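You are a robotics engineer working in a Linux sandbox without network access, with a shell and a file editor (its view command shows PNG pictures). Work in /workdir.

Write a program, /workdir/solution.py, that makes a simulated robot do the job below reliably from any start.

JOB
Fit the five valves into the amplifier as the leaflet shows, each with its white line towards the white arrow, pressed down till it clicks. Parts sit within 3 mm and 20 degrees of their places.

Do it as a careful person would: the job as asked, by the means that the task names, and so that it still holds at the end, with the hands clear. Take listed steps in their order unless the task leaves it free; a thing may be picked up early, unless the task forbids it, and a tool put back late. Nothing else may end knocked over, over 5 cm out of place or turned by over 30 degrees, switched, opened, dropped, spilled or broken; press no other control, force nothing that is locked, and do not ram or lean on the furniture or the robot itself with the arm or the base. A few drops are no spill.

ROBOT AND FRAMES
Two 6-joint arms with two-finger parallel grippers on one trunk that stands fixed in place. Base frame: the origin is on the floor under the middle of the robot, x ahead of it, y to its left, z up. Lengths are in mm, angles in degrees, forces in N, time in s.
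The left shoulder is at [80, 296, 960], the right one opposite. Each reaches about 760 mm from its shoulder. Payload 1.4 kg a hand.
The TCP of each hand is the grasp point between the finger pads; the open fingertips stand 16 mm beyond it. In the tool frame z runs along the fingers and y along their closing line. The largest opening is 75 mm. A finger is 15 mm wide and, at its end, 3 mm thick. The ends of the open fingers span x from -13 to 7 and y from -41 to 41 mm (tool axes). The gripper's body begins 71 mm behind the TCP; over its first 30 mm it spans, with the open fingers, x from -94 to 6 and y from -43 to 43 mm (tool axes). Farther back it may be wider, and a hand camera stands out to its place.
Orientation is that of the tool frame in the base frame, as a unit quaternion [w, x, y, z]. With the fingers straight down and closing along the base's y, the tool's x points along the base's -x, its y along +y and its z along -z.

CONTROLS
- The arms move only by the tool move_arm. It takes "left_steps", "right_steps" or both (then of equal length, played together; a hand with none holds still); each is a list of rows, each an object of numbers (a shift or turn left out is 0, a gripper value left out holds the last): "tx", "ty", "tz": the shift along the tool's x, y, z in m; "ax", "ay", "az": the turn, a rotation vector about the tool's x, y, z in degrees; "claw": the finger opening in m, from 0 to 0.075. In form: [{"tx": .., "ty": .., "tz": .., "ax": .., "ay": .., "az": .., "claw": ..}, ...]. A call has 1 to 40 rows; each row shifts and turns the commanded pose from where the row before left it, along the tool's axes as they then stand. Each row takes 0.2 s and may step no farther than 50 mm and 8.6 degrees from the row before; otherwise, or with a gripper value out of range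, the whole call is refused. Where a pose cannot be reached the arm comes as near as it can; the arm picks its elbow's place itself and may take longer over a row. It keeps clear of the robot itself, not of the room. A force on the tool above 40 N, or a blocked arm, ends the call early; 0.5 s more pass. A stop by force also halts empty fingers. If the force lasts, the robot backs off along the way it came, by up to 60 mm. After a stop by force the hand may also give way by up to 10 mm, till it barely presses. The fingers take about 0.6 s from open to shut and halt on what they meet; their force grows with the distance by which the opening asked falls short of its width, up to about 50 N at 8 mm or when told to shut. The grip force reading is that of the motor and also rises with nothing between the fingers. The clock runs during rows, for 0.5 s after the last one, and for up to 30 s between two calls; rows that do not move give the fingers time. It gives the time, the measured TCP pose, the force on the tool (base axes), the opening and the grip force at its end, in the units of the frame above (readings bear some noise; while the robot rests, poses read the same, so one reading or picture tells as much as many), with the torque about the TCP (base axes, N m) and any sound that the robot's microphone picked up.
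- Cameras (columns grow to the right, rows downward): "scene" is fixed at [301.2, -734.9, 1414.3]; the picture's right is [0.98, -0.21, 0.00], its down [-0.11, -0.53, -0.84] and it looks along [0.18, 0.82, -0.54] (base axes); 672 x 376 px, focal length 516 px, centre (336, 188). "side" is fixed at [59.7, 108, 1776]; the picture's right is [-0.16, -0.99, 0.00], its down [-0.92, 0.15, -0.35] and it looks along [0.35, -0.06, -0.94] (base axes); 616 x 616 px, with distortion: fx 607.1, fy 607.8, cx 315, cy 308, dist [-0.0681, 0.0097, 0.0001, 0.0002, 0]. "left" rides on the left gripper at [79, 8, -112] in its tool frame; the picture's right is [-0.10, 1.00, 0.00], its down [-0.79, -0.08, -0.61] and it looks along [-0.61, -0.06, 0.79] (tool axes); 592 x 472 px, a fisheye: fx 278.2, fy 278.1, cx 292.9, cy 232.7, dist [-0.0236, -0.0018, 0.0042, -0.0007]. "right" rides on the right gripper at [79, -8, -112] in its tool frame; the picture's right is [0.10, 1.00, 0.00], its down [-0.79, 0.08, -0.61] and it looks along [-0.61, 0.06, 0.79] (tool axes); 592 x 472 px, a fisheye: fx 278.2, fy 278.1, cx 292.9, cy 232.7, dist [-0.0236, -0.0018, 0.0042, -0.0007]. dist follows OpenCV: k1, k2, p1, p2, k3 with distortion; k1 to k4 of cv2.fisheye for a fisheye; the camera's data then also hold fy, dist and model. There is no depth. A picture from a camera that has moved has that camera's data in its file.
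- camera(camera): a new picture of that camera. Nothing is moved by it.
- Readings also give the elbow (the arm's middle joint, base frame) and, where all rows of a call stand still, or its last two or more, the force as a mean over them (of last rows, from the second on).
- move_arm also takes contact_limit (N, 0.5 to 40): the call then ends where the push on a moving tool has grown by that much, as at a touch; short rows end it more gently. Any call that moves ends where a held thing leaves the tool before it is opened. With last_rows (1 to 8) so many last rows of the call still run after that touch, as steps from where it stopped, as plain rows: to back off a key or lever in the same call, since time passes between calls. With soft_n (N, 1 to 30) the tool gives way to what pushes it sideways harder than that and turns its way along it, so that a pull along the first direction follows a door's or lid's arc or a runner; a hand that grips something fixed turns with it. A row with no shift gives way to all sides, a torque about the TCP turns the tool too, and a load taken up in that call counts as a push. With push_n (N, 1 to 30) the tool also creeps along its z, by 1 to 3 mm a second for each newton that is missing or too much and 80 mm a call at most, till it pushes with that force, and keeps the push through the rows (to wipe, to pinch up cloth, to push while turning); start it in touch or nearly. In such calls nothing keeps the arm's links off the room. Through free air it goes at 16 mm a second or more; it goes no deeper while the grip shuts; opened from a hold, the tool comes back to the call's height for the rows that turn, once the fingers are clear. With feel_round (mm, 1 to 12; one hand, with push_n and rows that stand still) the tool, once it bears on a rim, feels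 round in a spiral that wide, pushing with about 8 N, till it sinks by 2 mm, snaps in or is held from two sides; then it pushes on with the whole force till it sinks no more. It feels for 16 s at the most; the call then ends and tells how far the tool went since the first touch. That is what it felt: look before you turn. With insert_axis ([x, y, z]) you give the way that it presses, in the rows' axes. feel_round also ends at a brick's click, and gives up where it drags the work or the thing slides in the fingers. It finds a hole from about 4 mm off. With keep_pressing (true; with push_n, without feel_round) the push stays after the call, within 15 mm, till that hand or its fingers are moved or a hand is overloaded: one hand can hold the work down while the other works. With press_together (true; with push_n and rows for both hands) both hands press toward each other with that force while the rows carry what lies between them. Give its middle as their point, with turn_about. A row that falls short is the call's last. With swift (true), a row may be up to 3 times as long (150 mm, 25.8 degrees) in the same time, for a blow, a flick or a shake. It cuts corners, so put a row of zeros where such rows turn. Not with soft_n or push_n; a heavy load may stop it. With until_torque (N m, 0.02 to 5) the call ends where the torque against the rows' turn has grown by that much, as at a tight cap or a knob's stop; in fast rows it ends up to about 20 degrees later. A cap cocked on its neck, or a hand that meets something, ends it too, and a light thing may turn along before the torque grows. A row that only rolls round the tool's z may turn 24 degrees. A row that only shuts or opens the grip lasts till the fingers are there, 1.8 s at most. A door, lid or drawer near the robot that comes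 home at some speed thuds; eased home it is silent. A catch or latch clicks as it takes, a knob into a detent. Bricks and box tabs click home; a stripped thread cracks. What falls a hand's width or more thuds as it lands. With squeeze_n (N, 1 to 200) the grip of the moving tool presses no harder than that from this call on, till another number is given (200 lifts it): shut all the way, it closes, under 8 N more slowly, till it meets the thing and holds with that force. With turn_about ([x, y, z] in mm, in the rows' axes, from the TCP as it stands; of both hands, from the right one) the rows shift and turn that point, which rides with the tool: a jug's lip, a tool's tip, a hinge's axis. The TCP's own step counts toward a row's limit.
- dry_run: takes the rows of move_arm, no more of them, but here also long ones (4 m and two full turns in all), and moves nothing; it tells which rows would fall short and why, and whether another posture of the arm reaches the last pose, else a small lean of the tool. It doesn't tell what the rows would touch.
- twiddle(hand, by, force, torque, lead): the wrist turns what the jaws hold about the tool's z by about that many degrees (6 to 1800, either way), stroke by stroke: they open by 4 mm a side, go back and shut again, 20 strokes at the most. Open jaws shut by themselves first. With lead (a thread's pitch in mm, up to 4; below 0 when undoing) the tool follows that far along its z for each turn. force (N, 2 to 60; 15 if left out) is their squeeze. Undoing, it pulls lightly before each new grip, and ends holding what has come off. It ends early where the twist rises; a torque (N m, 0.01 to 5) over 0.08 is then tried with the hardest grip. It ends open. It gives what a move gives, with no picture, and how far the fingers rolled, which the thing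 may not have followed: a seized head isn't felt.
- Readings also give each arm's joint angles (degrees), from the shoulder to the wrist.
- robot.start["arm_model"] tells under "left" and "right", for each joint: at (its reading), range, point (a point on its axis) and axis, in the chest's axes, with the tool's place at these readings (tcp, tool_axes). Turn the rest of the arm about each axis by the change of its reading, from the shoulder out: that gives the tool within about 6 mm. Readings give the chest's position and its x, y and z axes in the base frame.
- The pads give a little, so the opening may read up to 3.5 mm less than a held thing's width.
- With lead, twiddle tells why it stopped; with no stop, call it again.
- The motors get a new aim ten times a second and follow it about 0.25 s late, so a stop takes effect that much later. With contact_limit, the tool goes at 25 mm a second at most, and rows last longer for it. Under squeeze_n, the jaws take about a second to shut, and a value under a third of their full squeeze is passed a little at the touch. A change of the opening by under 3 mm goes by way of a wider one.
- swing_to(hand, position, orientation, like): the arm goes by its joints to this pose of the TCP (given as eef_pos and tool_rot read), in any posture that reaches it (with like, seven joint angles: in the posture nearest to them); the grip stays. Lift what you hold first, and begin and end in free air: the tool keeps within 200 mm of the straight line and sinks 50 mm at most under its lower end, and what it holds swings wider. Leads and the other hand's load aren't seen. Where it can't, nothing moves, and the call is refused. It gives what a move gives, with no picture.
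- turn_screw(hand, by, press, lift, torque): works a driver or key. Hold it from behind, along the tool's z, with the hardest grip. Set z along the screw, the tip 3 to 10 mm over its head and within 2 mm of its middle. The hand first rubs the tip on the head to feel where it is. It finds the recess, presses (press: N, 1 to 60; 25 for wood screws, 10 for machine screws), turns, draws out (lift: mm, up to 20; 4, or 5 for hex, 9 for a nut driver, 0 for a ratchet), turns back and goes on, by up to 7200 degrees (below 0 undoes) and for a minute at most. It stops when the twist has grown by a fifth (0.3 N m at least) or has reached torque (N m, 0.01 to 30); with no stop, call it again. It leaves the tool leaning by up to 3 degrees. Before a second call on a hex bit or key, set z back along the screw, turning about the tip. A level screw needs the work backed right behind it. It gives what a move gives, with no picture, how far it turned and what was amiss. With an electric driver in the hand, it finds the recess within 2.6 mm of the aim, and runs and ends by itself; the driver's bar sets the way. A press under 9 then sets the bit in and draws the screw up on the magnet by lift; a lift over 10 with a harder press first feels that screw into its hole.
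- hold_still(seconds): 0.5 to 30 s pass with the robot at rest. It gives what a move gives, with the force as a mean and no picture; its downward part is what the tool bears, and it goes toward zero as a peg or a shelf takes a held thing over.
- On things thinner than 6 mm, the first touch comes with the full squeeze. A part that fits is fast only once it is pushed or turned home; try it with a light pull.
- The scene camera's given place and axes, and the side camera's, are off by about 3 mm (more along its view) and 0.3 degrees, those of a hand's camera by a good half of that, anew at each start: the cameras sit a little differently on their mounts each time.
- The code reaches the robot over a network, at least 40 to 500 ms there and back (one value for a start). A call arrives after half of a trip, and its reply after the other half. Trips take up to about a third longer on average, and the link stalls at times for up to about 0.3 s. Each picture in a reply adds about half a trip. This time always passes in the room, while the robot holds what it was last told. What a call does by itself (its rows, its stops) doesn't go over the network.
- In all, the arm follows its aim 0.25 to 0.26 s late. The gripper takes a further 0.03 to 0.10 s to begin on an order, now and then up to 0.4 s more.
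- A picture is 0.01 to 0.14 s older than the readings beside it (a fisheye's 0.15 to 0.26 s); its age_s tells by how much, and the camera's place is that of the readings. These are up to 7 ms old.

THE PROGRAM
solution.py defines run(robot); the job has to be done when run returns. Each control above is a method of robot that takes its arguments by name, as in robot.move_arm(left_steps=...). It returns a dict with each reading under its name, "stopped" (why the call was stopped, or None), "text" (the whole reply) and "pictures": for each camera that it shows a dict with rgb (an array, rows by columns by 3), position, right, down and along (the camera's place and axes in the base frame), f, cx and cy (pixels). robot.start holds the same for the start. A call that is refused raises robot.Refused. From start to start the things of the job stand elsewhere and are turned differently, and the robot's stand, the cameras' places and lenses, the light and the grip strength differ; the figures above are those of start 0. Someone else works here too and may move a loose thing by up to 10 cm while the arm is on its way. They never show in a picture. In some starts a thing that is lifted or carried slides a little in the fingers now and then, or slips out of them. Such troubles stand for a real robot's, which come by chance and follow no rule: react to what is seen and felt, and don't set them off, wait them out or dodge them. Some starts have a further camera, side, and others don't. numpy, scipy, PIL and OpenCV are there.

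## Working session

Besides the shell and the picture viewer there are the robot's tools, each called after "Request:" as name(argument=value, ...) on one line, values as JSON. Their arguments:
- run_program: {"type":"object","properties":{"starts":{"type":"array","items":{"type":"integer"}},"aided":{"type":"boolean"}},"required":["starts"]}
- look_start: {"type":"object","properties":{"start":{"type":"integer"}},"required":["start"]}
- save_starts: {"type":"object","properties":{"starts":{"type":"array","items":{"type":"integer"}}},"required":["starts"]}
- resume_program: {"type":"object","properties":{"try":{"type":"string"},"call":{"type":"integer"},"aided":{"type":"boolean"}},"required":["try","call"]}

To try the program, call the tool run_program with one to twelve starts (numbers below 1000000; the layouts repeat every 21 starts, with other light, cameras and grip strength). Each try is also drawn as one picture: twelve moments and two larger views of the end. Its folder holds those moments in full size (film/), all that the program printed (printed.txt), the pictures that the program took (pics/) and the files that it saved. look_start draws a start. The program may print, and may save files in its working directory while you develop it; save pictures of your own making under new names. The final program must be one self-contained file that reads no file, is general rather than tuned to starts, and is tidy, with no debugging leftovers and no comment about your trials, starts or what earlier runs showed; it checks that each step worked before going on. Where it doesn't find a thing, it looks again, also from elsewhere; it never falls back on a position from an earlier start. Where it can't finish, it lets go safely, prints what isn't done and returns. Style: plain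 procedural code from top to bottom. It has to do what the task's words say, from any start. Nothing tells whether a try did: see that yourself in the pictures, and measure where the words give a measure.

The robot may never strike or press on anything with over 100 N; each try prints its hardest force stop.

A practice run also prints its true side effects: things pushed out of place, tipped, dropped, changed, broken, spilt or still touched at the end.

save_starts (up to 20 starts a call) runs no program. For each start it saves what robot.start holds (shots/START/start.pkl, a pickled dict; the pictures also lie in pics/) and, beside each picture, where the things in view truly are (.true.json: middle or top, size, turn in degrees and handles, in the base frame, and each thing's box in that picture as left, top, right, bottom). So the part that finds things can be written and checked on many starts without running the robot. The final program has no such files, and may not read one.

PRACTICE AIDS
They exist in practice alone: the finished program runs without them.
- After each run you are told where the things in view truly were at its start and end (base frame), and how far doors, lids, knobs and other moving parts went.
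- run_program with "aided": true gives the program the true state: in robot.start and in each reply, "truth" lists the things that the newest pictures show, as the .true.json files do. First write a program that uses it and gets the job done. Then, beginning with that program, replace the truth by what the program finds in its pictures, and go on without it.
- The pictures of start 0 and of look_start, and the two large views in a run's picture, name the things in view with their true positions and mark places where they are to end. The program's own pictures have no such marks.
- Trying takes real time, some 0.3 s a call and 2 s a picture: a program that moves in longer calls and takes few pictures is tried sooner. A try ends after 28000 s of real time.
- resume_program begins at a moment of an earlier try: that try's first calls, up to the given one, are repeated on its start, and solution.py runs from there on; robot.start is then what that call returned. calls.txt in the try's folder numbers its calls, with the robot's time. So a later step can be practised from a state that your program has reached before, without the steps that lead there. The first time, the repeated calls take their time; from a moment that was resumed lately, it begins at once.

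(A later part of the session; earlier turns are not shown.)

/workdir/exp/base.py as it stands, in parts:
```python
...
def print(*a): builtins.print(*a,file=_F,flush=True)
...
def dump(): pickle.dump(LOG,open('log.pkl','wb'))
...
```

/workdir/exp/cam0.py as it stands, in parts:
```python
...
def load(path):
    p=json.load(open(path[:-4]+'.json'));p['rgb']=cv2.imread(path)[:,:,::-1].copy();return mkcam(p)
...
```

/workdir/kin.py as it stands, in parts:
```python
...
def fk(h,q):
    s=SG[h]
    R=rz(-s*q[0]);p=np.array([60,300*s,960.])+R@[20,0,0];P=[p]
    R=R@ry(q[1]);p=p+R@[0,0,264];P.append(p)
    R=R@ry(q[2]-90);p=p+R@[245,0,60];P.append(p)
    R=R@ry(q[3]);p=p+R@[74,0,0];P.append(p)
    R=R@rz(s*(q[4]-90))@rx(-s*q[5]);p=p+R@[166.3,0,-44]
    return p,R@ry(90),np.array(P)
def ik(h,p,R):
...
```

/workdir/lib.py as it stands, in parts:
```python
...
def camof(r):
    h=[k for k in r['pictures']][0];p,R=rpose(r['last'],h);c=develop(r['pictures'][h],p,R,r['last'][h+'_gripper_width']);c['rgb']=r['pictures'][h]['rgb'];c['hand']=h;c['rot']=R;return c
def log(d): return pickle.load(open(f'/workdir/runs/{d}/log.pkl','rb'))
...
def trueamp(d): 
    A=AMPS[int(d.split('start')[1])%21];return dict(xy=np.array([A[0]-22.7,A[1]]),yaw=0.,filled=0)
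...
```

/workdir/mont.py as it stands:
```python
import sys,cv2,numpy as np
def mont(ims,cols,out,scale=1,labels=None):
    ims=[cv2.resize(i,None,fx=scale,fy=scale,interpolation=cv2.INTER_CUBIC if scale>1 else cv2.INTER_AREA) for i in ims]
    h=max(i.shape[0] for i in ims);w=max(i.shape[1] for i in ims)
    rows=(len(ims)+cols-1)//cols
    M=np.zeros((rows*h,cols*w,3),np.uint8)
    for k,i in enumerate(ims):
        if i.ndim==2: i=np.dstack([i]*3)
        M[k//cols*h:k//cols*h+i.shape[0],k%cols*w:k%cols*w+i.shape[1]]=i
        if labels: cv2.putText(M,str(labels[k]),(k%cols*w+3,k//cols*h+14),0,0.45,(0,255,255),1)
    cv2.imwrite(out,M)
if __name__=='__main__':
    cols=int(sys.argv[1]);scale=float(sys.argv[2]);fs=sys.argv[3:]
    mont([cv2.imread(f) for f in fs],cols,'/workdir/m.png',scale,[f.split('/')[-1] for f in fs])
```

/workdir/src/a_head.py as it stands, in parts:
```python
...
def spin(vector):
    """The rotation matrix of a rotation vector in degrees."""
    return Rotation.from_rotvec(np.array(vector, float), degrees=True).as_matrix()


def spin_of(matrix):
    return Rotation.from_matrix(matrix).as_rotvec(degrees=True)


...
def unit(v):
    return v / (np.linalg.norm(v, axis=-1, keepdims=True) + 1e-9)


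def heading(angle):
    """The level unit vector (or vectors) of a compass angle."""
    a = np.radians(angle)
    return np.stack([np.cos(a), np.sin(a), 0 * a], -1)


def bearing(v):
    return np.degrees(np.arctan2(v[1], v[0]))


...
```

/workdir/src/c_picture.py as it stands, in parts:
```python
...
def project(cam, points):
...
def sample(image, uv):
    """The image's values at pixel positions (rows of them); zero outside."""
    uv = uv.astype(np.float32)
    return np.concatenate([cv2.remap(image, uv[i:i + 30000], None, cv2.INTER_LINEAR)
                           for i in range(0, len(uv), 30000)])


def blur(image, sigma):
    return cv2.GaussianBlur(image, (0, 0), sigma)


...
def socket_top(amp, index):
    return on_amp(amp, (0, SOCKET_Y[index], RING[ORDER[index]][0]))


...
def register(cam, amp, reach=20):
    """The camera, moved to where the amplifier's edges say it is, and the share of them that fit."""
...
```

```bash
cd /workdir && cat > t16.py <<'E'
from lib import *
from kin import fk,ik
import os
if not os.path.exists('t16.pkl'):
  D={}
  for d in ['014_start42','014_start47','014_start48','014_start50','014_start61','013_start16','005_start3','005_start6','005_start7']:
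    L=log(d);amp=trueamp(d);last=None
    for r in L[1:]:
        if 'last' not in r or not r['pictures']: continue
        h=list(r['pictures'])[0]
        if h not in('left','right'): continue
        c=camof(r)
        if np.linalg.norm(c['p']-socket_top(amp,2))>450 or (last is not None and np.linalg.norm(c['p']-last)<12): continue
        last=c['p'];c2,q=register(c,amp,60)
        if q>.55 and c2['dbg'][4].mean()>.6: D.setdefault((d,h),[]).append((ik(h,c['tcp'],c['rot']),c2['tcp'],c2['R']@c['R'].T@c['rot'],np.linalg.norm(c['p']-socket_top(amp,2)),r['tag']))
  pickle.dump(D,open('t16.pkl','wb'))
D=pickle.load(open('t16.pkl','rb'))
def mj(h,q,x):
    return fk(h,q+x[:6])[:2]
def mt(h,q,x):
    p,R,_=fk(h,q);return p+R@(x[:3]*4),R@spin(x[3:6])
def ms(h,q,x):
    p,R,P=fk(h,q);e=heading(bearing(P[1]-P[0]+P[2]-P[0]));c=p-120*R[:,2]
    lev=np.array([0,(c-P[0])@e,(c-P[1])@e,(c-P[2])@e,0,0])
    p,R=fk(h,q+x[:6]+np.r_[0,x[6:9],0,0]*(lev-[0,400,280,90,0,0])/[1,400,280,90,1,1])[:2];return p,R
for k,V in D.items():
    if len(V)<4: continue
    print(k,len(V))
    for name,m,n in(('joint',mj,6),('tool',mt,6),('sag',ms,9)):
        def res(x):
            o=[]
            for q,p,R,dist,tag in V:
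                p1,R1=m(k[1],q,x);o.append(np.r_[(p1-p)/2,spin_of(R1.T@R)/.6])
            return np.r_[np.ravel(o),x/3]
        s=least_squares(res,np.zeros(n));e=s.fun[:-n].reshape(-1,6)
        print('   ',name,s.x,'rms mm',np.sqrt((e[:,:3]**2).mean(0))*2,'deg',np.sqrt((e[:,3:]**2).mean(0))*.6)
E
time python t16.py
```

```text
('014_start47', 'left') 5
    joint [-0.8  1.8 -3.5  5.8  1.2  1.4] rms mm [7.2 3.3 3.4] deg [0.6 0.5 0.4]
    tool [ 0.6  2.7 -0.7 -3.1  3.6 -1. ] rms mm [3.2 1.5 5.7] deg [1.3 1.  0.4]
    sag [-0.8  1.8 -3.5  7.7  1.2  1.3  0.9 -2.8  2.8] rms mm [6.7 3.  2.9] deg [0.7 0.6 0.3]
('014_start48', 'left') 4
    joint [-0.1  0.6 -1.8  2.5  0.3  3.3] rms mm [2.7 1.2 1.4] deg [0.1 0.4 0.1]
    tool [-0.2 -0.2 -0.8 -0.5  1.5 -3.3] rms mm [1.2 0.7 1.7] deg [0.4 0.3 0.2]
    sag [-0.1  0.6 -1.9  3.7  0.3  3.3 -0.1  0.9  1.6] rms mm [1.9 1.  0.8] deg [0.1 0.5 0.1]
('014_start50', 'left') 5
    joint [ 0.7  0.2 -2.4  3.4  2.1  1.8] rms mm [6.5 2.6 3.8] deg [0.5 0.5 0.3]
    tool [-1.1  0.2 -2.3 -2.1  0.7 -1. ] rms mm [3.4 2.2 4.2] deg [0.5 0.6 0.1]
    sag [ 0.6  0.2 -2.4  5.2  2.   1.7  2.5 -3.9  2.8] rms mm [5.9 2.3 2.3] deg [0.7 0.7 0.2]
('014_start61', 'left') 6
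    joint [-1.   6.7 -8.7  9.8  1.9 -0.4] rms mm [4.2 3.1 3. ] deg [0.3 0.7 0.4]
    tool [ 1.4  3.   2.2 -2.9  7.4  0.1] rms mm [6.1 4.1 6.6] deg [2.9 1.4 2.1]
    sag [-1.   6.5 -8.8 11.4  1.9 -0.4 -2.1  1.1  2. ] rms mm [3.7 3.  2.6] deg [0.3 0.7 0.4]
('013_start16', 'left') 9
    joint [-0.7  2.4 -4.3  3.6 -1.4 -0.6] rms mm [1.5 0.9 2.9] deg [0.2 0.6 0.1]
    tool [-0.   0.9  0.9  0.9  1.7  0.1] rms mm [1.6 1.1 3.4] deg [0.1 0.6 0.1]
    sag [-0.7  2.4 -4.4  3.2 -1.4 -0.6 -0.1  4.2 -0.4] rms mm [1.4 0.9 2.4] deg [0.2 0.5 0.1]
('005_start3', 'right') 11
    joint [-0.3  0.1 -0.4  0.2 -0.7 -2.6] rms mm [1.9 2.4 1.6] deg [0.5 0.4 0.4]
    tool [-0.4 -0.5 -0.1 -0.5  0.2 -2.4] rms mm [1.7 2.5 1.9] deg [0.5 0.4 0.4]
    sag [-0.3 -0.  -0.5  0.5 -0.7 -2.6  0.4  1.3  0.6] rms mm [1.7 2.2 1.3] deg [0.5 0.4 0.4]
('005_start6', 'right') 9
    joint [ 0.6  1.  -1.9  2.6  2.1  0.4] rms mm [4.7 4.1 2.7] deg [1.2 1.1 1.1]
    tool [ 0.7 -0.1 -0.1  2.2  1.3 -0.5] rms mm [4.3 3.7 2.5] deg [1.1 1.2 1.3]
    sag [ 0.5  1.5 -2.   5.3  2.1  0.4 -2.4 -1.5  5.6] rms mm [3.8 3.8 2.6] deg [1.1 1.  1.1]
('005_start7', 'right') 7
    joint [-1.3  1.2 -2.1  2.3 -2.3  1.7] rms mm [3.8 2.3 1.3] deg [0.8 0.8 0.7]
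    tool [-0.4 -0.4  0.5 -1.1  2.   2.5] rms mm [3.3 2.7 2.4] deg [0.7 0.7 0.9]
    sag [-1.3  1.  -2.4  4.  -2.3  1.7 -3.1  0.6  2.4] rms mm [2.6 2.  0.8] deg [0.8 0.8 0.7]
real	2m25.994s
user	2m13.552s
sys	0m40.202s
```

```bash
cd /workdir
cat > src/d_valve.py <<'E'

# ---------------------------------------------------------------- valves in pictures

def outline_samples(kind, spacing):
    """Rows of (height, radius, slope of the radius) along a valve's outlines, and of (height, radius, angle)
    along the near halves of its rims."""
    sides, rims = [], []
    for line in SHAPE[kind]["outlines"]:
        for (z0, r0), (z1, r1) in zip(line, line[1:]):
            n = max(1, round(np.hypot(z1 - z0, r1 - r0) / spacing))
            sides += [(z0 + s * (z1 - z0), r0 + s * (r1 - r0), (r1 - r0) / (z1 - z0)) for s in (np.arange(n) + 0.5) / n]
    for z, r in SHAPE[kind]["rims"]:
        rims += [(z, r, a) for a in np.linspace(-1.25, 1.25, round(2.5 * r / spacing))]
    return np.array(sides), np.array(rims)


def facing_frame(cam, feet, axes):
    """For each pose: the camera's height along the axis and distance from it, and the directions
    towards the camera and across."""
    height = ((cam["p"] - feet) * axes).sum(1, keepdims=True)
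    out = cam["p"] - feet - height * axes
    return height, np.linalg.norm(out, axis=1, keepdims=True), unit(out)[:, None], np.cross(axes, unit(out))[:, None]


def valve_edges(cam, kind, feet, axes, spacing):
    """Pixel positions, unit normals and presence of a valve's edges, for many poses at once."""
    sides, rims = outline_samples(kind, spacing)
    height, distance, towards, across = facing_frame(cam, feet, axes)
    cosine = (sides[:, 1] + sides[:, 2] * (height - sides[:, 0])) / distance
    edge = np.arccos(np.clip(cosine, -1, 1))
    angle = np.hstack([edge, -edge, np.tile(rims[:, 2], (len(feet), 1))])[..., None]
    z, r, slope = np.vstack([sides, sides, rims]).T[..., None]
    out = np.cos(angle) * towards + np.sin(angle) * across
    points = feet[:, None] + z * axes[:, None] + r * out
    normal = out - slope * axes[:, None]
    n = 2 * len(sides)
    normal[:, n:] = np.cross(np.cross(axes[:, None], out[:, n:]), points[:, n:] - cam["p"])
    uv = project(cam, points)
    along = unit(project(cam, points + 0.1 * unit(np.cross(normal, points - cam["p"]))) - uv)
    present = np.hstack([np.abs(cosine) < 1] * 2 + [np.ones((len(feet), len(rims)))])
    return uv, along, present


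def edge_score(cam, field, kind, feet, axes, spacing):
    uv, along, present = valve_edges(cam, kind, feet, axes, spacing)
    e = sample(field, uv)
    x, y = along[..., 0], along[..., 1]
    return ((e[..., 0] * (y * y - x * x) - e[..., 1] * 2 * x * y) * present).mean(1)


def fit_valve(cam, kind, foot, axis, spread, lean):
    """The pose near a guess whose edges fit the picture best. spread (mm, 3 by 3) and lean (degrees,
    3 by 3) hold, as rows, the directions in which the guess may be off, and by how much."""
    random, middle = np.random.default_rng(0), 0.6 * SHAPE[kind]["height"]
    mean, scatter = np.zeros(6), np.eye(6)
    for count, softness in [(1500, 1.6), (400, 1.2), (300, 0.8)] + [(200, 0.6)] * 2 + [(150, 0.4)] * 6:
        x = mean + random.standard_normal((count, 6)) @ scatter
        axes = unit(axis + np.cross(np.radians(x[:, 3:] @ lean), axis))
        feet = foot + middle * (axis - axes) + x[:, :3] @ spread
        score = edge_score(cam, blur(cam["edges"], softness), kind, feet, axes, 2.5)
        best = np.argsort(0.003 * (x ** 2).sum(1) - score)[:20]
        mean = x[best[:8]].mean(0)
        scatter = np.linalg.cholesky(1.3 * np.cov(x[best].T) + 0.15 * scatter.T @ scatter).T
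    return feet[best[:8]].mean(0), unit(axes[best[:8]].mean(0)), score[best[0]]

E
cat > t17.py <<'E'
from lib import *
import os
KN={'small':'small','brown':'power','tall ':'rectifier'}
def tpose(t):
    k=KN[t['name'][:5]];H=SHAPE[k]['height']
    a=UP.copy()
    if t['tilt']>45: a=heading(t['yaw']-90)*np.sin(np.radians(t['tilt']))+UP*np.cos(np.radians(t['tilt']))
    return k,np.array(t['centre'])-a*H/2,a
if __name__=='__main__':
  out=[]
  for d in ['013_start16','010_start16','009_start4','014_start42','014_start47','014_start48','014_start50','014_start61']:
    L=log(d);amp=trueamp(d);last=None
    for i,r in enumerate(L[1:]):
        if 'last' not in r or r['tag'] not in('over','look','over spot','down','back','released','touch','open','gripped','lifted','leaflet'): continue
        c=camof(r);q=0
        if np.linalg.norm(c['p']-socket_top(amp,2))<380: c2,q=register(c,amp,60)
        reg=q>.45 and c2['dbg'][4].mean()>.6
        if reg: c=c2;del c['dbg']
        T=[t for t in r['truth'] if t['name'].endswith('valve')]
        if not T: continue
        t=r.get('target') or min(T,key=lambda t:np.linalg.norm(np.array(t['centre'][:2])-c['tcp'][:2]))
        k,f,a=tpose(t)
        out.append(dict(d=d,i=i+1,tag=r['tag'],reg=reg,t=t,p=c['p'],R=c['R'],tcp=c['tcp']))
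  pickle.dump(out,open('t17.pkl','wb'));print(len(out),sum(o['reg'] for o in out))
E
time python t17.py
```

```text
97 25
real	0m56.051s
user	0m55.866s
sys	0m12.342s
```

```bash
cd /workdir && ls && cat src/a_head.py
```

```text
edges.py
exp
kin.py
lib.py
m.png
m1.png
m_leaf.png
m_scene.png
m_side.png
mont.py
pics
runs
shots
solution.py
src
start0
summ.py
summ2.py
summ3.py
t1.pkl
t1.py
t10.py
t11.py
t12.py
t13.py
t14.py
t15.py
t16.pkl
t16.py
t17.pkl
t17.py
t2.py
t3.py
t4.py
t5.py
t6.py
t7.py
t8.py
t9.pkl
t9.py
vis.py
"""Fit five valves into the amplifier, in the leaflet's order, white lines towards the arrows.

Lengths are in mm and angles in degrees, in the robot's base frame. All seeing is done with the
two hand cameras, by fitting outline models of the amplifier and the valves to their pictures.
"""
import cv2
import numpy as np
from scipy.ndimage import map_coordinates, maximum_filter
from scipy.optimize import least_squares
from scipy.spatial.transform import Rotation

UP = np.array([0.0, 0.0, 1.0])
TABLE, RACK_TOP, RACK_SEAT, CHASSIS = 760.0, 788.0, 781.0, 812.8

# The sockets V1 to V5: the valve that the leaflet shows in each, and its place along the row.
ORDER = ["small", "small", "power", "power", "rectifier"]
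SOCKET_Y = [100.0, 58.0, 8.0, -44.0, -97.0]
RING = {"small": (820.0, 11.5, 7.07), "power": (824.2, 16.1, 10.6), "rectifier": (824.2, 16.1, 10.6)}

# Each valve from its pins up. Outlines are (height, radius) along the glass, the getter dome and
# the base; rims are the circles of the mica discs and the base; line is where the white line runs.
SHAPE = {
    "small": dict(
        height=56, radius=10.5, width=19.8, grip=46,
        outlines=[[(7.5, 8.5), (10, 10.3), (46, 10.3), (50, 9.0), (53.5, 5.8), (55.3, 2)],
                  [(47, 8.3), (50.5, 7.2), (53, 4.8)], [(24, 6.8), (36, 6.8)]],
        rims=[(47, 8.3), (39.5, 8.3), (21, 8.3), (7.5, 8.5)], line=(14, 44, 10.5)),
    "power": dict(
        height=87, radius=16, width=27.6, grip=72,
        outlines=[[(34, 14.2), (74, 14.2), (80, 12.3), (84.5, 7.8), (86.7, 2)],
                  [(76.5, 12.3), (81, 9.5), (84, 5.5)], [(12, 15.5), (31.5, 15.5)]],
        rims=[(76.5, 12.3), (65.5, 12.3), (39, 12.3), (31.5, 15.5), (12, 15.5)], line=(14, 29, 16)),
    "rectifier": dict(
        height=108, radius=21.5, width=41, grip=74,
        outlines=[[(33, 14.8), (45, 18), (58, 21), (65, 21.4), (72, 20.8), (82, 18.5), (92, 16),
                   (100, 12.5), (105, 7.5), (107.5, 2)],
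                  [(99, 13), (103, 9.8), (106, 5.5)], [(12, 15.8), (31, 15.8)]],
        rims=[(99, 13), (88, 12.7), (38, 12.7), (31, 15.8), (12, 15.8)], line=(14, 29, 16.2)),
}


# ---------------------------------------------------------------- geometry

def spin(vector):
    """The rotation matrix of a rotation vector in degrees."""
    return Rotation.from_rotvec(np.array(vector, float), degrees=True).as_matrix()


def spin_of(matrix):
    return Rotation.from_matrix(matrix).as_rotvec(degrees=True)


def rx(angle):
    c, s = np.cos(np.radians(angle)), np.sin(np.radians(angle))
    return np.array([[1, 0, 0], [0, c, -s], [0, s, c]])


def ry(angle):
    c, s = np.cos(np.radians(angle)), np.sin(np.radians(angle))
    return np.array([[c, 0, s], [0, 1, 0], [-s, 0, c]])


def rz(angle):
    c, s = np.cos(np.radians(angle)), np.sin(np.radians(angle))
    return np.array([[c, -s, 0], [s, c, 0], [0, 0, 1]])


def unit(v):
    return v / (np.linalg.norm(v, axis=-1, keepdims=True) + 1e-9)


def heading(angle):
    """The level unit vector (or vectors) of a compass angle."""
    a = np.radians(angle)
    return np.stack([np.cos(a), np.sin(a), 0 * a], -1)


def bearing(v):
    return np.degrees(np.arctan2(v[1], v[0]))


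def wrap(angle):
    return (angle + 180) % 360 - 180


def tool(azimuth, tilt):
    """Fingers leaning from straight down towards the azimuth, closing level."""
    return rz(azimuth) @ ry(180 - tilt)
```

```bash
cd /workdir && cat src/c_picture.py && cat src/d_valve.py && cat lib.py && cat t17.py
```

```text
# ---------------------------------------------------------------- pictures

def project(cam, points):
    d = (points - cam["p"]) @ cam["R"]
    r = np.hypot(d[..., 0], d[..., 1]) + 1e-9
    t = np.arctan2(r, d[..., 2])
    k, t2 = cam["k"], np.minimum(t * t, 2.0)
    scale = t * (1 + t2 * (k[0] + t2 * (k[1] + t2 * (k[2] + t2 * k[3])))) / r
    return d[..., :2] * scale[..., None] * cam["f"] + cam["c"]


def sample(image, uv):
    """The image's values at pixel positions (rows of them); zero outside."""
    uv = uv.astype(np.float32)
    return np.concatenate([cv2.remap(image, uv[i:i + 30000], None, cv2.INTER_LINEAR)
                           for i in range(0, len(uv), 30000)])


def blur(image, sigma):
    return cv2.GaussianBlur(image, (0, 0), sigma)


def slopes(image):
    return np.dstack([cv2.Scharr(image, cv2.CV_32F, 1, 0), cv2.Scharr(image, cv2.CV_32F, 0, 1)]) / 32


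def moved(cam, shift, turn, about):
    Q = spin(turn)
    return dict(cam, p=Q @ (cam["p"] - about) + about + shift, R=Q @ cam["R"])


def finger_points(opening, side, steps):
    """Points along the four edges of a finger, in the tool frame."""
    return np.array([(x, side * (opening / 2 + y), 16 - 64 * s) for s in np.linspace(0, 1, steps)
                     for x in (7 - 3 * s, -13 - 52 * s) for y in (0, 3 + 27 * s)])


def develop(picture, tcp, rot, opening):
    """A camera record with the maps that the models are fitted to."""
    u, _, v = np.linalg.svd(np.array([picture["right"], picture["down"], picture["along"]], float).T)
    cam = dict(p=np.array(picture["position"], float), R=u @ v, k=picture["dist"], tcp=tcp,
               f=np.array([picture["f"], picture["fy"]]), c=np.array([picture["cx"], picture["cy"]]))
    rgb = blur(picture["rgb"].astype(np.float32), 0.6)
    free = np.zeros(rgb.shape[:2], np.uint8)
    cv2.circle(free, [int(x) for x in cam["c"]], 292, 1, -1)
    body = [(x, y, z) for x in (-94, 6) for y in np.linspace(-75, 75, 7) for z in (-71, -110)]
    for part in (finger_points(opening, 1, 5), finger_points(opening, -1, 5), np.array(body)):
        cv2.fillConvexPoly(free, cv2.convexHull(project(cam, part @ rot.T + tcp).astype(np.int32)), 0)
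    cam["free"] = cv2.erode(free, np.ones((3, 3)), borderValue=0).astype(np.float32)
    cam["grey"] = rgb.mean(2)
    cam["light"] = np.log(cam["grey"] + 12)
    cam["warmth"] = blur((rgb[..., 0] - rgb[..., 2]) / (rgb[..., 0] + rgb[..., 2] + 10), 0.5)
    # Edge strength by direction, as a doubled angle, so that an edge counts whichever side is brighter.
    g = np.stack([slopes(cam["light"]), 3.5 * slopes(cam["warmth"])])
    energy = (g ** 2).sum((0, 3))
    field = np.dstack([(g[..., 0] ** 2 - g[..., 1] ** 2).sum(0), 2 * (g[..., 0] * g[..., 1]).sum(0)])
    cam["edges"] = field * (cam["free"] / (energy * 0.5 + blur(energy, 2.0) + 0.03 ** 2))[..., None]
    return cam


def from_above(cam, image, low, high, z, step):
    """The image laid on a level plane: rows along x, columns along y."""
    x, y = np.meshgrid(np.arange(low[0], high[0], step), np.arange(low[1], high[1], step), indexing="ij")
    return sample(image, project(cam, np.dstack([x, y, np.full(x.shape, z)])))


# ---------------------------------------------------------------- the amplifier

def on_amp(amp, local):
    """Base-frame points from points given by the row of sockets (x back, y along it, z as in the base)."""
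    return np.asarray(local, float) @ rz(amp["yaw"]).T + (*amp["xy"], 0)


def socket_top(amp, index):
    return on_amp(amp, (0, SOCKET_Y[index], RING[ORDER[index]][0]))


def amp_edges(amp, eye):
    """Rows of (point, direction along the edge, direction to its brighter side) seen from the eye."""
    def arc(centre, radius, angles, sign):
        return np.hstack([centre + radius * heading(angles), heading(angles + 90), sign * heading(angles)])

    def segment(a, b, n, bright):
        a, b = np.array(a), np.array(b)
        along = np.linspace(0.2, 0.8, n)[:, None] * (b - a)
        return np.hstack([a + along, np.tile([*unit(b - a), *bright], (n, 1))])

    eye = (eye - (*amp["xy"], 0)) @ rz(amp["yaw"])
    rows = [segment((-38.5, -195, 809.5), (-38.5, 195, 809.5), 24, (0, 0, -1))]
    for i, y in enumerate(SOCKET_Y):
        top, outer, bore = RING[ORDER[i]]
        facing = bearing(eye - (0, y, 0))
        rows.append(arc((0, y, CHASSIS), outer, facing + np.arange(-75, 76, 15), -1))
        if i >= amp["filled"]:
            rows.append(arc((0, y, top), outer, facing + np.arange(0, 360, 15), -1))
            rows.append(arc((0, y, top), bore, facing + np.arange(0, 360, 20), 1))
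        tip, left, right = (-18.4, y, CHASSIS), (-34.3, y + 5.3, CHASSIS), (-34.3, y - 5.3, CHASSIS)
        rows += [segment(tip, left, 5, (0, -1, 0)), segment(tip, right, 5, (0, 1, 0)),
                 segment(left, right, 3, (1, 0, 0))]
    rows, turn = np.vstack(rows), rz(amp["yaw"]).T
    return on_amp(amp, rows[:, :3]), rows[:, 3:6] @ turn, rows[:, 6:] @ turn


def edge_normals(cam, points, along, bright):
    uv = project(cam, points)
    normal = unit(project(cam, points + 0.1 * along) - uv)[:, ::-1] * (-1, 1)
    return uv, normal * np.sign(((project(cam, points + 0.1 * bright) - uv) * normal).sum(1))[:, None]


def register(cam, amp, reach=20):
    """The camera, moved to where the amplifier's edges say it is, and the share of them that fit."""
    model = amp_edges(amp, cam["p"])
    uv, normal = edge_normals(cam, *model)
    seen = sample(cam["free"], uv[None])[0] > 0.99
    if seen.sum() < 60:
        return cam, 0.0
    model, uv, normal = [m[seen] for m in model], uv[seen], normal[seen]
    g = slopes(cam["light"])
    g = blur(g / (np.linalg.norm(g, axis=2, keepdims=True) + 0.04), 1.2) * cam["free"][..., None]
    shifts, middle, best = np.mgrid[-reach:reach:1.5, -reach:reach:1.5].reshape(2, -1).T, uv.mean(0), -np.inf
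    for roll in np.arange(-1, 1.1, 0.25 if reach > 20 else 1) * reach / 10:
        for size in 1 + np.arange(-1, 1.1, 0.5 if reach > 20 else 1) * reach / 800:
            posed = middle + size * (uv - middle) @ rz(roll)[:2, :2]
            match = np.einsum("spk,pk->s", sample(g, posed[::2] + shifts[:, None]), normal[::2])
            if match.max() > best:
                best, target = match.max(), posed + shifts[match.argmax()]
    weight, x = np.ones(len(uv)), np.zeros(6)

    def misfit(x):
        off = project(moved(cam, x[:3], x[3:], cam["tcp"]), model[0]) - target
        return np.r_[(off * normal).sum(1) * weight, x[:3] / 12, x[3:] / 3]

    x = least_squares(misfit, x).x
    for search in (4, 3, 2, 1.5, 1.5):
        uv, normal = edge_normals(moved(cam, x[:3], x[3:], cam["tcp"]), *model)
        steps = np.arange(-search - 1.5, search + 1.51, 0.25)
        profile = sample(cam["grey"], uv[:, None] + steps[:, None] * normal[:, None])
        rise, steps = profile[:, 4:] - profile[:, :-4], steps[2:-2]
        peak = (rise * np.exp(-0.5 * (steps / (search + 0.5)) ** 2)).argmax(1)
        height = rise[np.arange(len(uv)), peak]
        top = (np.maximum(rise - 0.6 * height[:, None], 0) + 1e-9) * (np.abs(steps - steps[peak, None]) <= 1.25)
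        target, weight = uv + normal * (top @ steps / top.sum(1))[:, None], height > 4
        x = least_squares(misfit, x, loss="cauchy", f_scale=0.2 + 0.2 * search, max_nfev=12).x
    fitted = dict(moved(cam, x[:3], x[3:], cam["tcp"]), tcp=cam["tcp"] + x[:3], dbg=(model,target,normal,weight,seen))
    return fitted, np.mean(weight & (np.abs(misfit(x)[:-6]) < 0.6))


def spot_amp(cam):
    """Search a picture for the row of five white rings."""
    low, best = np.array([350.0, -450.0]), (-1, None)
    plan = from_above(cam, cam["light"], low, (850, 300), 821, 2)
    plan = np.minimum(cv2.morphologyEx(plan, cv2.MORPH_TOPHAT, np.ones((7, 7))), 0.5)
    plan *= from_above(cam, cam["free"], low, (850, 300), 821, 2)
    for yaw in range(-40, 41, 4):
        for size in (0.88, 0.92, 0.96, 1, 1.04, 1.08, 1.12):
            pattern = np.zeros((141, 141), np.float32)
            for y, kind in zip(SOCKET_Y, ORDER):
                centre = [int(round(v)) for v in 70 + size * y / 2 * heading(yaw + 90)[1::-1]]
                for radius, value in ((RING[kind][1] + 8, -0.4), (RING[kind][1], 1.2), (RING[kind][2] - 1, -1)):
                    cv2.circle(pattern, centre, int(round(size * radius / 2)), value, -1)
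            match = cv2.filter2D(plan, -1, pattern / np.abs(pattern).sum())
            if match.max() > best[0]:
                xy = low + 2 * np.array(np.unravel_index(match.argmax(), match.shape))
                best = (match.max(), dict(xy=xy, yaw=float(yaw), filled=0))
    return best[1]


# ---------------------------------------------------------------- valves in pictures

def outline_samples(kind, spacing):
    """Rows of (height, radius, slope of the radius) along a valve's outlines, and of (height, radius, angle)
    along the near halves of its rims."""
    sides, rims = [], []
    for line in SHAPE[kind]["outlines"]:
        for (z0, r0), (z1, r1) in zip(line, line[1:]):
            n = max(1, round(np.hypot(z1 - z0, r1 - r0) / spacing))
            sides += [(z0 + s * (z1 - z0), r0 + s * (r1 - r0), (r1 - r0) / (z1 - z0)) for s in (np.arange(n) + 0.5) / n]
    for z, r in SHAPE[kind]["rims"]:
        rims += [(z, r, a) for a in np.linspace(-1.25, 1.25, round(2.5 * r / spacing))]
    return np.array(sides), np.array(rims)


def facing_frame(cam, feet, axes):
    """For each pose: the camera's height along the axis and distance from it, and the directions
    towards the camera and across."""
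    height = ((cam["p"] - feet) * axes).sum(1, keepdims=True)
    out = cam["p"] - feet - height * axes
    return height, np.linalg.norm(out, axis=1, keepdims=True), unit(out)[:, None], np.cross(axes, unit(out))[:, None]


def valve_edges(cam, kind, feet, axes, spacing):
    """Pixel positions, unit normals and presence of a valve's edges, for many poses at once."""
    sides, rims = outline_samples(kind, spacing)
    height, distance, towards, across = facing_frame(cam, feet, axes)
    cosine = (sides[:, 1] + sides[:, 2] * (height - sides[:, 0])) / distance
    edge = np.arccos(np.clip(cosine, -1, 1))
    angle = np.hstack([edge, -edge, np.tile(rims[:, 2], (len(feet), 1))])[..., None]
    z, r, slope = np.vstack([sides, sides, rims]).T[..., None]
    out = np.cos(angle) * towards + np.sin(angle) * across
    points = feet[:, None] + z * axes[:, None] + r * out
    normal = out - slope * axes[:, None]
    n = 2 * len(sides)
    normal[:, n:] = np.cross(np.cross(axes[:, None], out[:, n:]), points[:, n:] - cam["p"])
    uv = project(cam, points)
    along = unit(project(cam, points + 0.1 * unit(np.cross(normal, points - cam["p"]))) - uv)
    present = np.hstack([np.abs(cosine) < 1] * 2 + [np.ones((len(feet), len(rims)))])
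    return uv, along, present


def edge_score(cam, field, kind, feet, axes, spacing):
    uv, along, present = valve_edges(cam, kind, feet, axes, spacing)
    e = sample(field, uv)
    x, y = along[..., 0], along[..., 1]
    return ((e[..., 0] * (y * y - x * x) - e[..., 1] * 2 * x * y) * present).mean(1)


def fit_valve(cam, kind, foot, axis, spread, lean):
    """The pose near a guess whose edges fit the picture best. spread (mm, 3 by 3) and lean (degrees,
    3 by 3) hold, as rows, the directions in which the guess may be off, and by how much."""
    random, middle = np.random.default_rng(0), 0.6 * SHAPE[kind]["height"]
    mean, scatter = np.zeros(6), np.eye(6)
    for count, softness in [(1500, 1.6), (400, 1.2), (300, 0.8)] + [(200, 0.6)] * 2 + [(150, 0.4)] * 6:
        x = mean + random.standard_normal((count, 6)) @ scatter
        axes = unit(axis + np.cross(np.radians(x[:, 3:] @ lean), axis))
        feet = foot + middle * (axis - axes) + x[:, :3] @ spread
        score = edge_score(cam, blur(cam["edges"], softness), kind, feet, axes, 2.5)
        best = np.argsort(0.003 * (x ** 2).sum(1) - score)[:20]
        mean = x[best[:8]].mean(0)
        scatter = np.linalg.cholesky(1.3 * np.cov(x[best].T) + 0.15 * scatter.T @ scatter).T
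    return feet[best[:8]].mean(0), unit(axes[best[:8]].mean(0)), score[best[0]]

import glob,pickle,sys,time
from mont import mont
for f in sorted(glob.glob('/workdir/src/[a-f]_*.py')): exec(compile(open(f).read(),f,'exec'))
np.set_printoptions(precision=1,suppress=True,linewidth=170)
def rpose(r,h):
    w,x,y,z=r[h+'_tool_rot'];return np.array(r[h+'_eef_pos']),Rotation.from_quat([x,y,z,w]).as_matrix()
def camof(r):
    h=[k for k in r['pictures']][0];p,R=rpose(r['last'],h);c=develop(r['pictures'][h],p,R,r['last'][h+'_gripper_width']);c['rgb']=r['pictures'][h]['rgb'];c['hand']=h;c['rot']=R;return c
def log(d): return pickle.load(open(f'/workdir/runs/{d}/log.pkl','rb'))
AMPS={0:(550,-150),1:(550,-100),2:(600,-50),3:(650,-100),4:(550,-150),5:(550,-150),6:(600,-50),7:(550,-150),8:(550,-150),9:(550,-100),10:(650,-150),12:(550,-150),13:(550,-150),14:(550,-100),16:(550,-100),17:(550,-150),18:(650,-150),19:(550,-100),20:(550,-150)}
def trueamp(d): 
    A=AMPS[int(d.split('start')[1])%21];return dict(xy=np.array([A[0]-22.7,A[1]]),yaw=0.,filled=0)
def view(c,pts,s=4,pad=15,cols=None,box=None):
    uv=project(c,pts);lo=np.maximum(uv.min(0)-pad,0).astype(int);hi=np.minimum(uv.max(0)+pad,[592,472]).astype(int)
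    if box is not None: m=(uv.min(0)+uv.max(0))/2;lo=np.clip(m-np.array(box)/2,0,np.array([592,472])-box).astype(int);hi=lo+box
    im=cv2.resize(c['rgb'][lo[1]:hi[1],lo[0]:hi[0],::-1],None,fx=s,fy=s,interpolation=cv2.INTER_CUBIC);im=(255*(im/255.)**.65).astype(np.uint8)
    for i,u in enumerate(uv): cv2.circle(im,tuple(((u-lo+.5)*s).astype(int).tolist()),1,(0,0,255) if cols is None else cols[i],-1)
    return im[::-1,::-1].copy()
from lib import *
import os
KN={'small':'small','brown':'power','tall ':'rectifier'}
def tpose(t):
    k=KN[t['name'][:5]];H=SHAPE[k]['height']
    a=UP.copy()
    if t['tilt']>45: a=heading(t['yaw']-90)*np.sin(np.radians(t['tilt']))+UP*np.cos(np.radians(t['tilt']))
    return k,np.array(t['centre'])-a*H/2,a
if __name__=='__main__':
  out=[]
  for d in ['013_start16','010_start16','009_start4','014_start42','014_start47','014_start48','014_start50','014_start61']:
    L=log(d);amp=trueamp(d);last=None
    for i,r in enumerate(L[1:]):
        if 'last' not in r or r['tag'] not in('over','look','over spot','down','back','released','touch','open','gripped','lifted','leaflet'): continue
        c=camof(r);q=0
        if np.linalg.norm(c['p']-socket_top(amp,2))<380: c2,q=register(c,amp,60)
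        reg=q>.45 and c2['dbg'][4].mean()>.6
        if reg: c=c2;del c['dbg']
        T=[t for t in r['truth'] if t['name'].endswith('valve')]
        if not T: continue
        t=r.get('target') or min(T,key=lambda t:np.linalg.norm(np.array(t['centre'][:2])-c['tcp'][:2]))
        k,f,a=tpose(t)
        out.append(dict(d=d,i=i+1,tag=r['tag'],reg=reg,t=t,p=c['p'],R=c['R'],tcp=c['tcp']))
  pickle.dump(out,open('t17.pkl','wb'));print(len(out),sum(o['reg'] for o in out))
```

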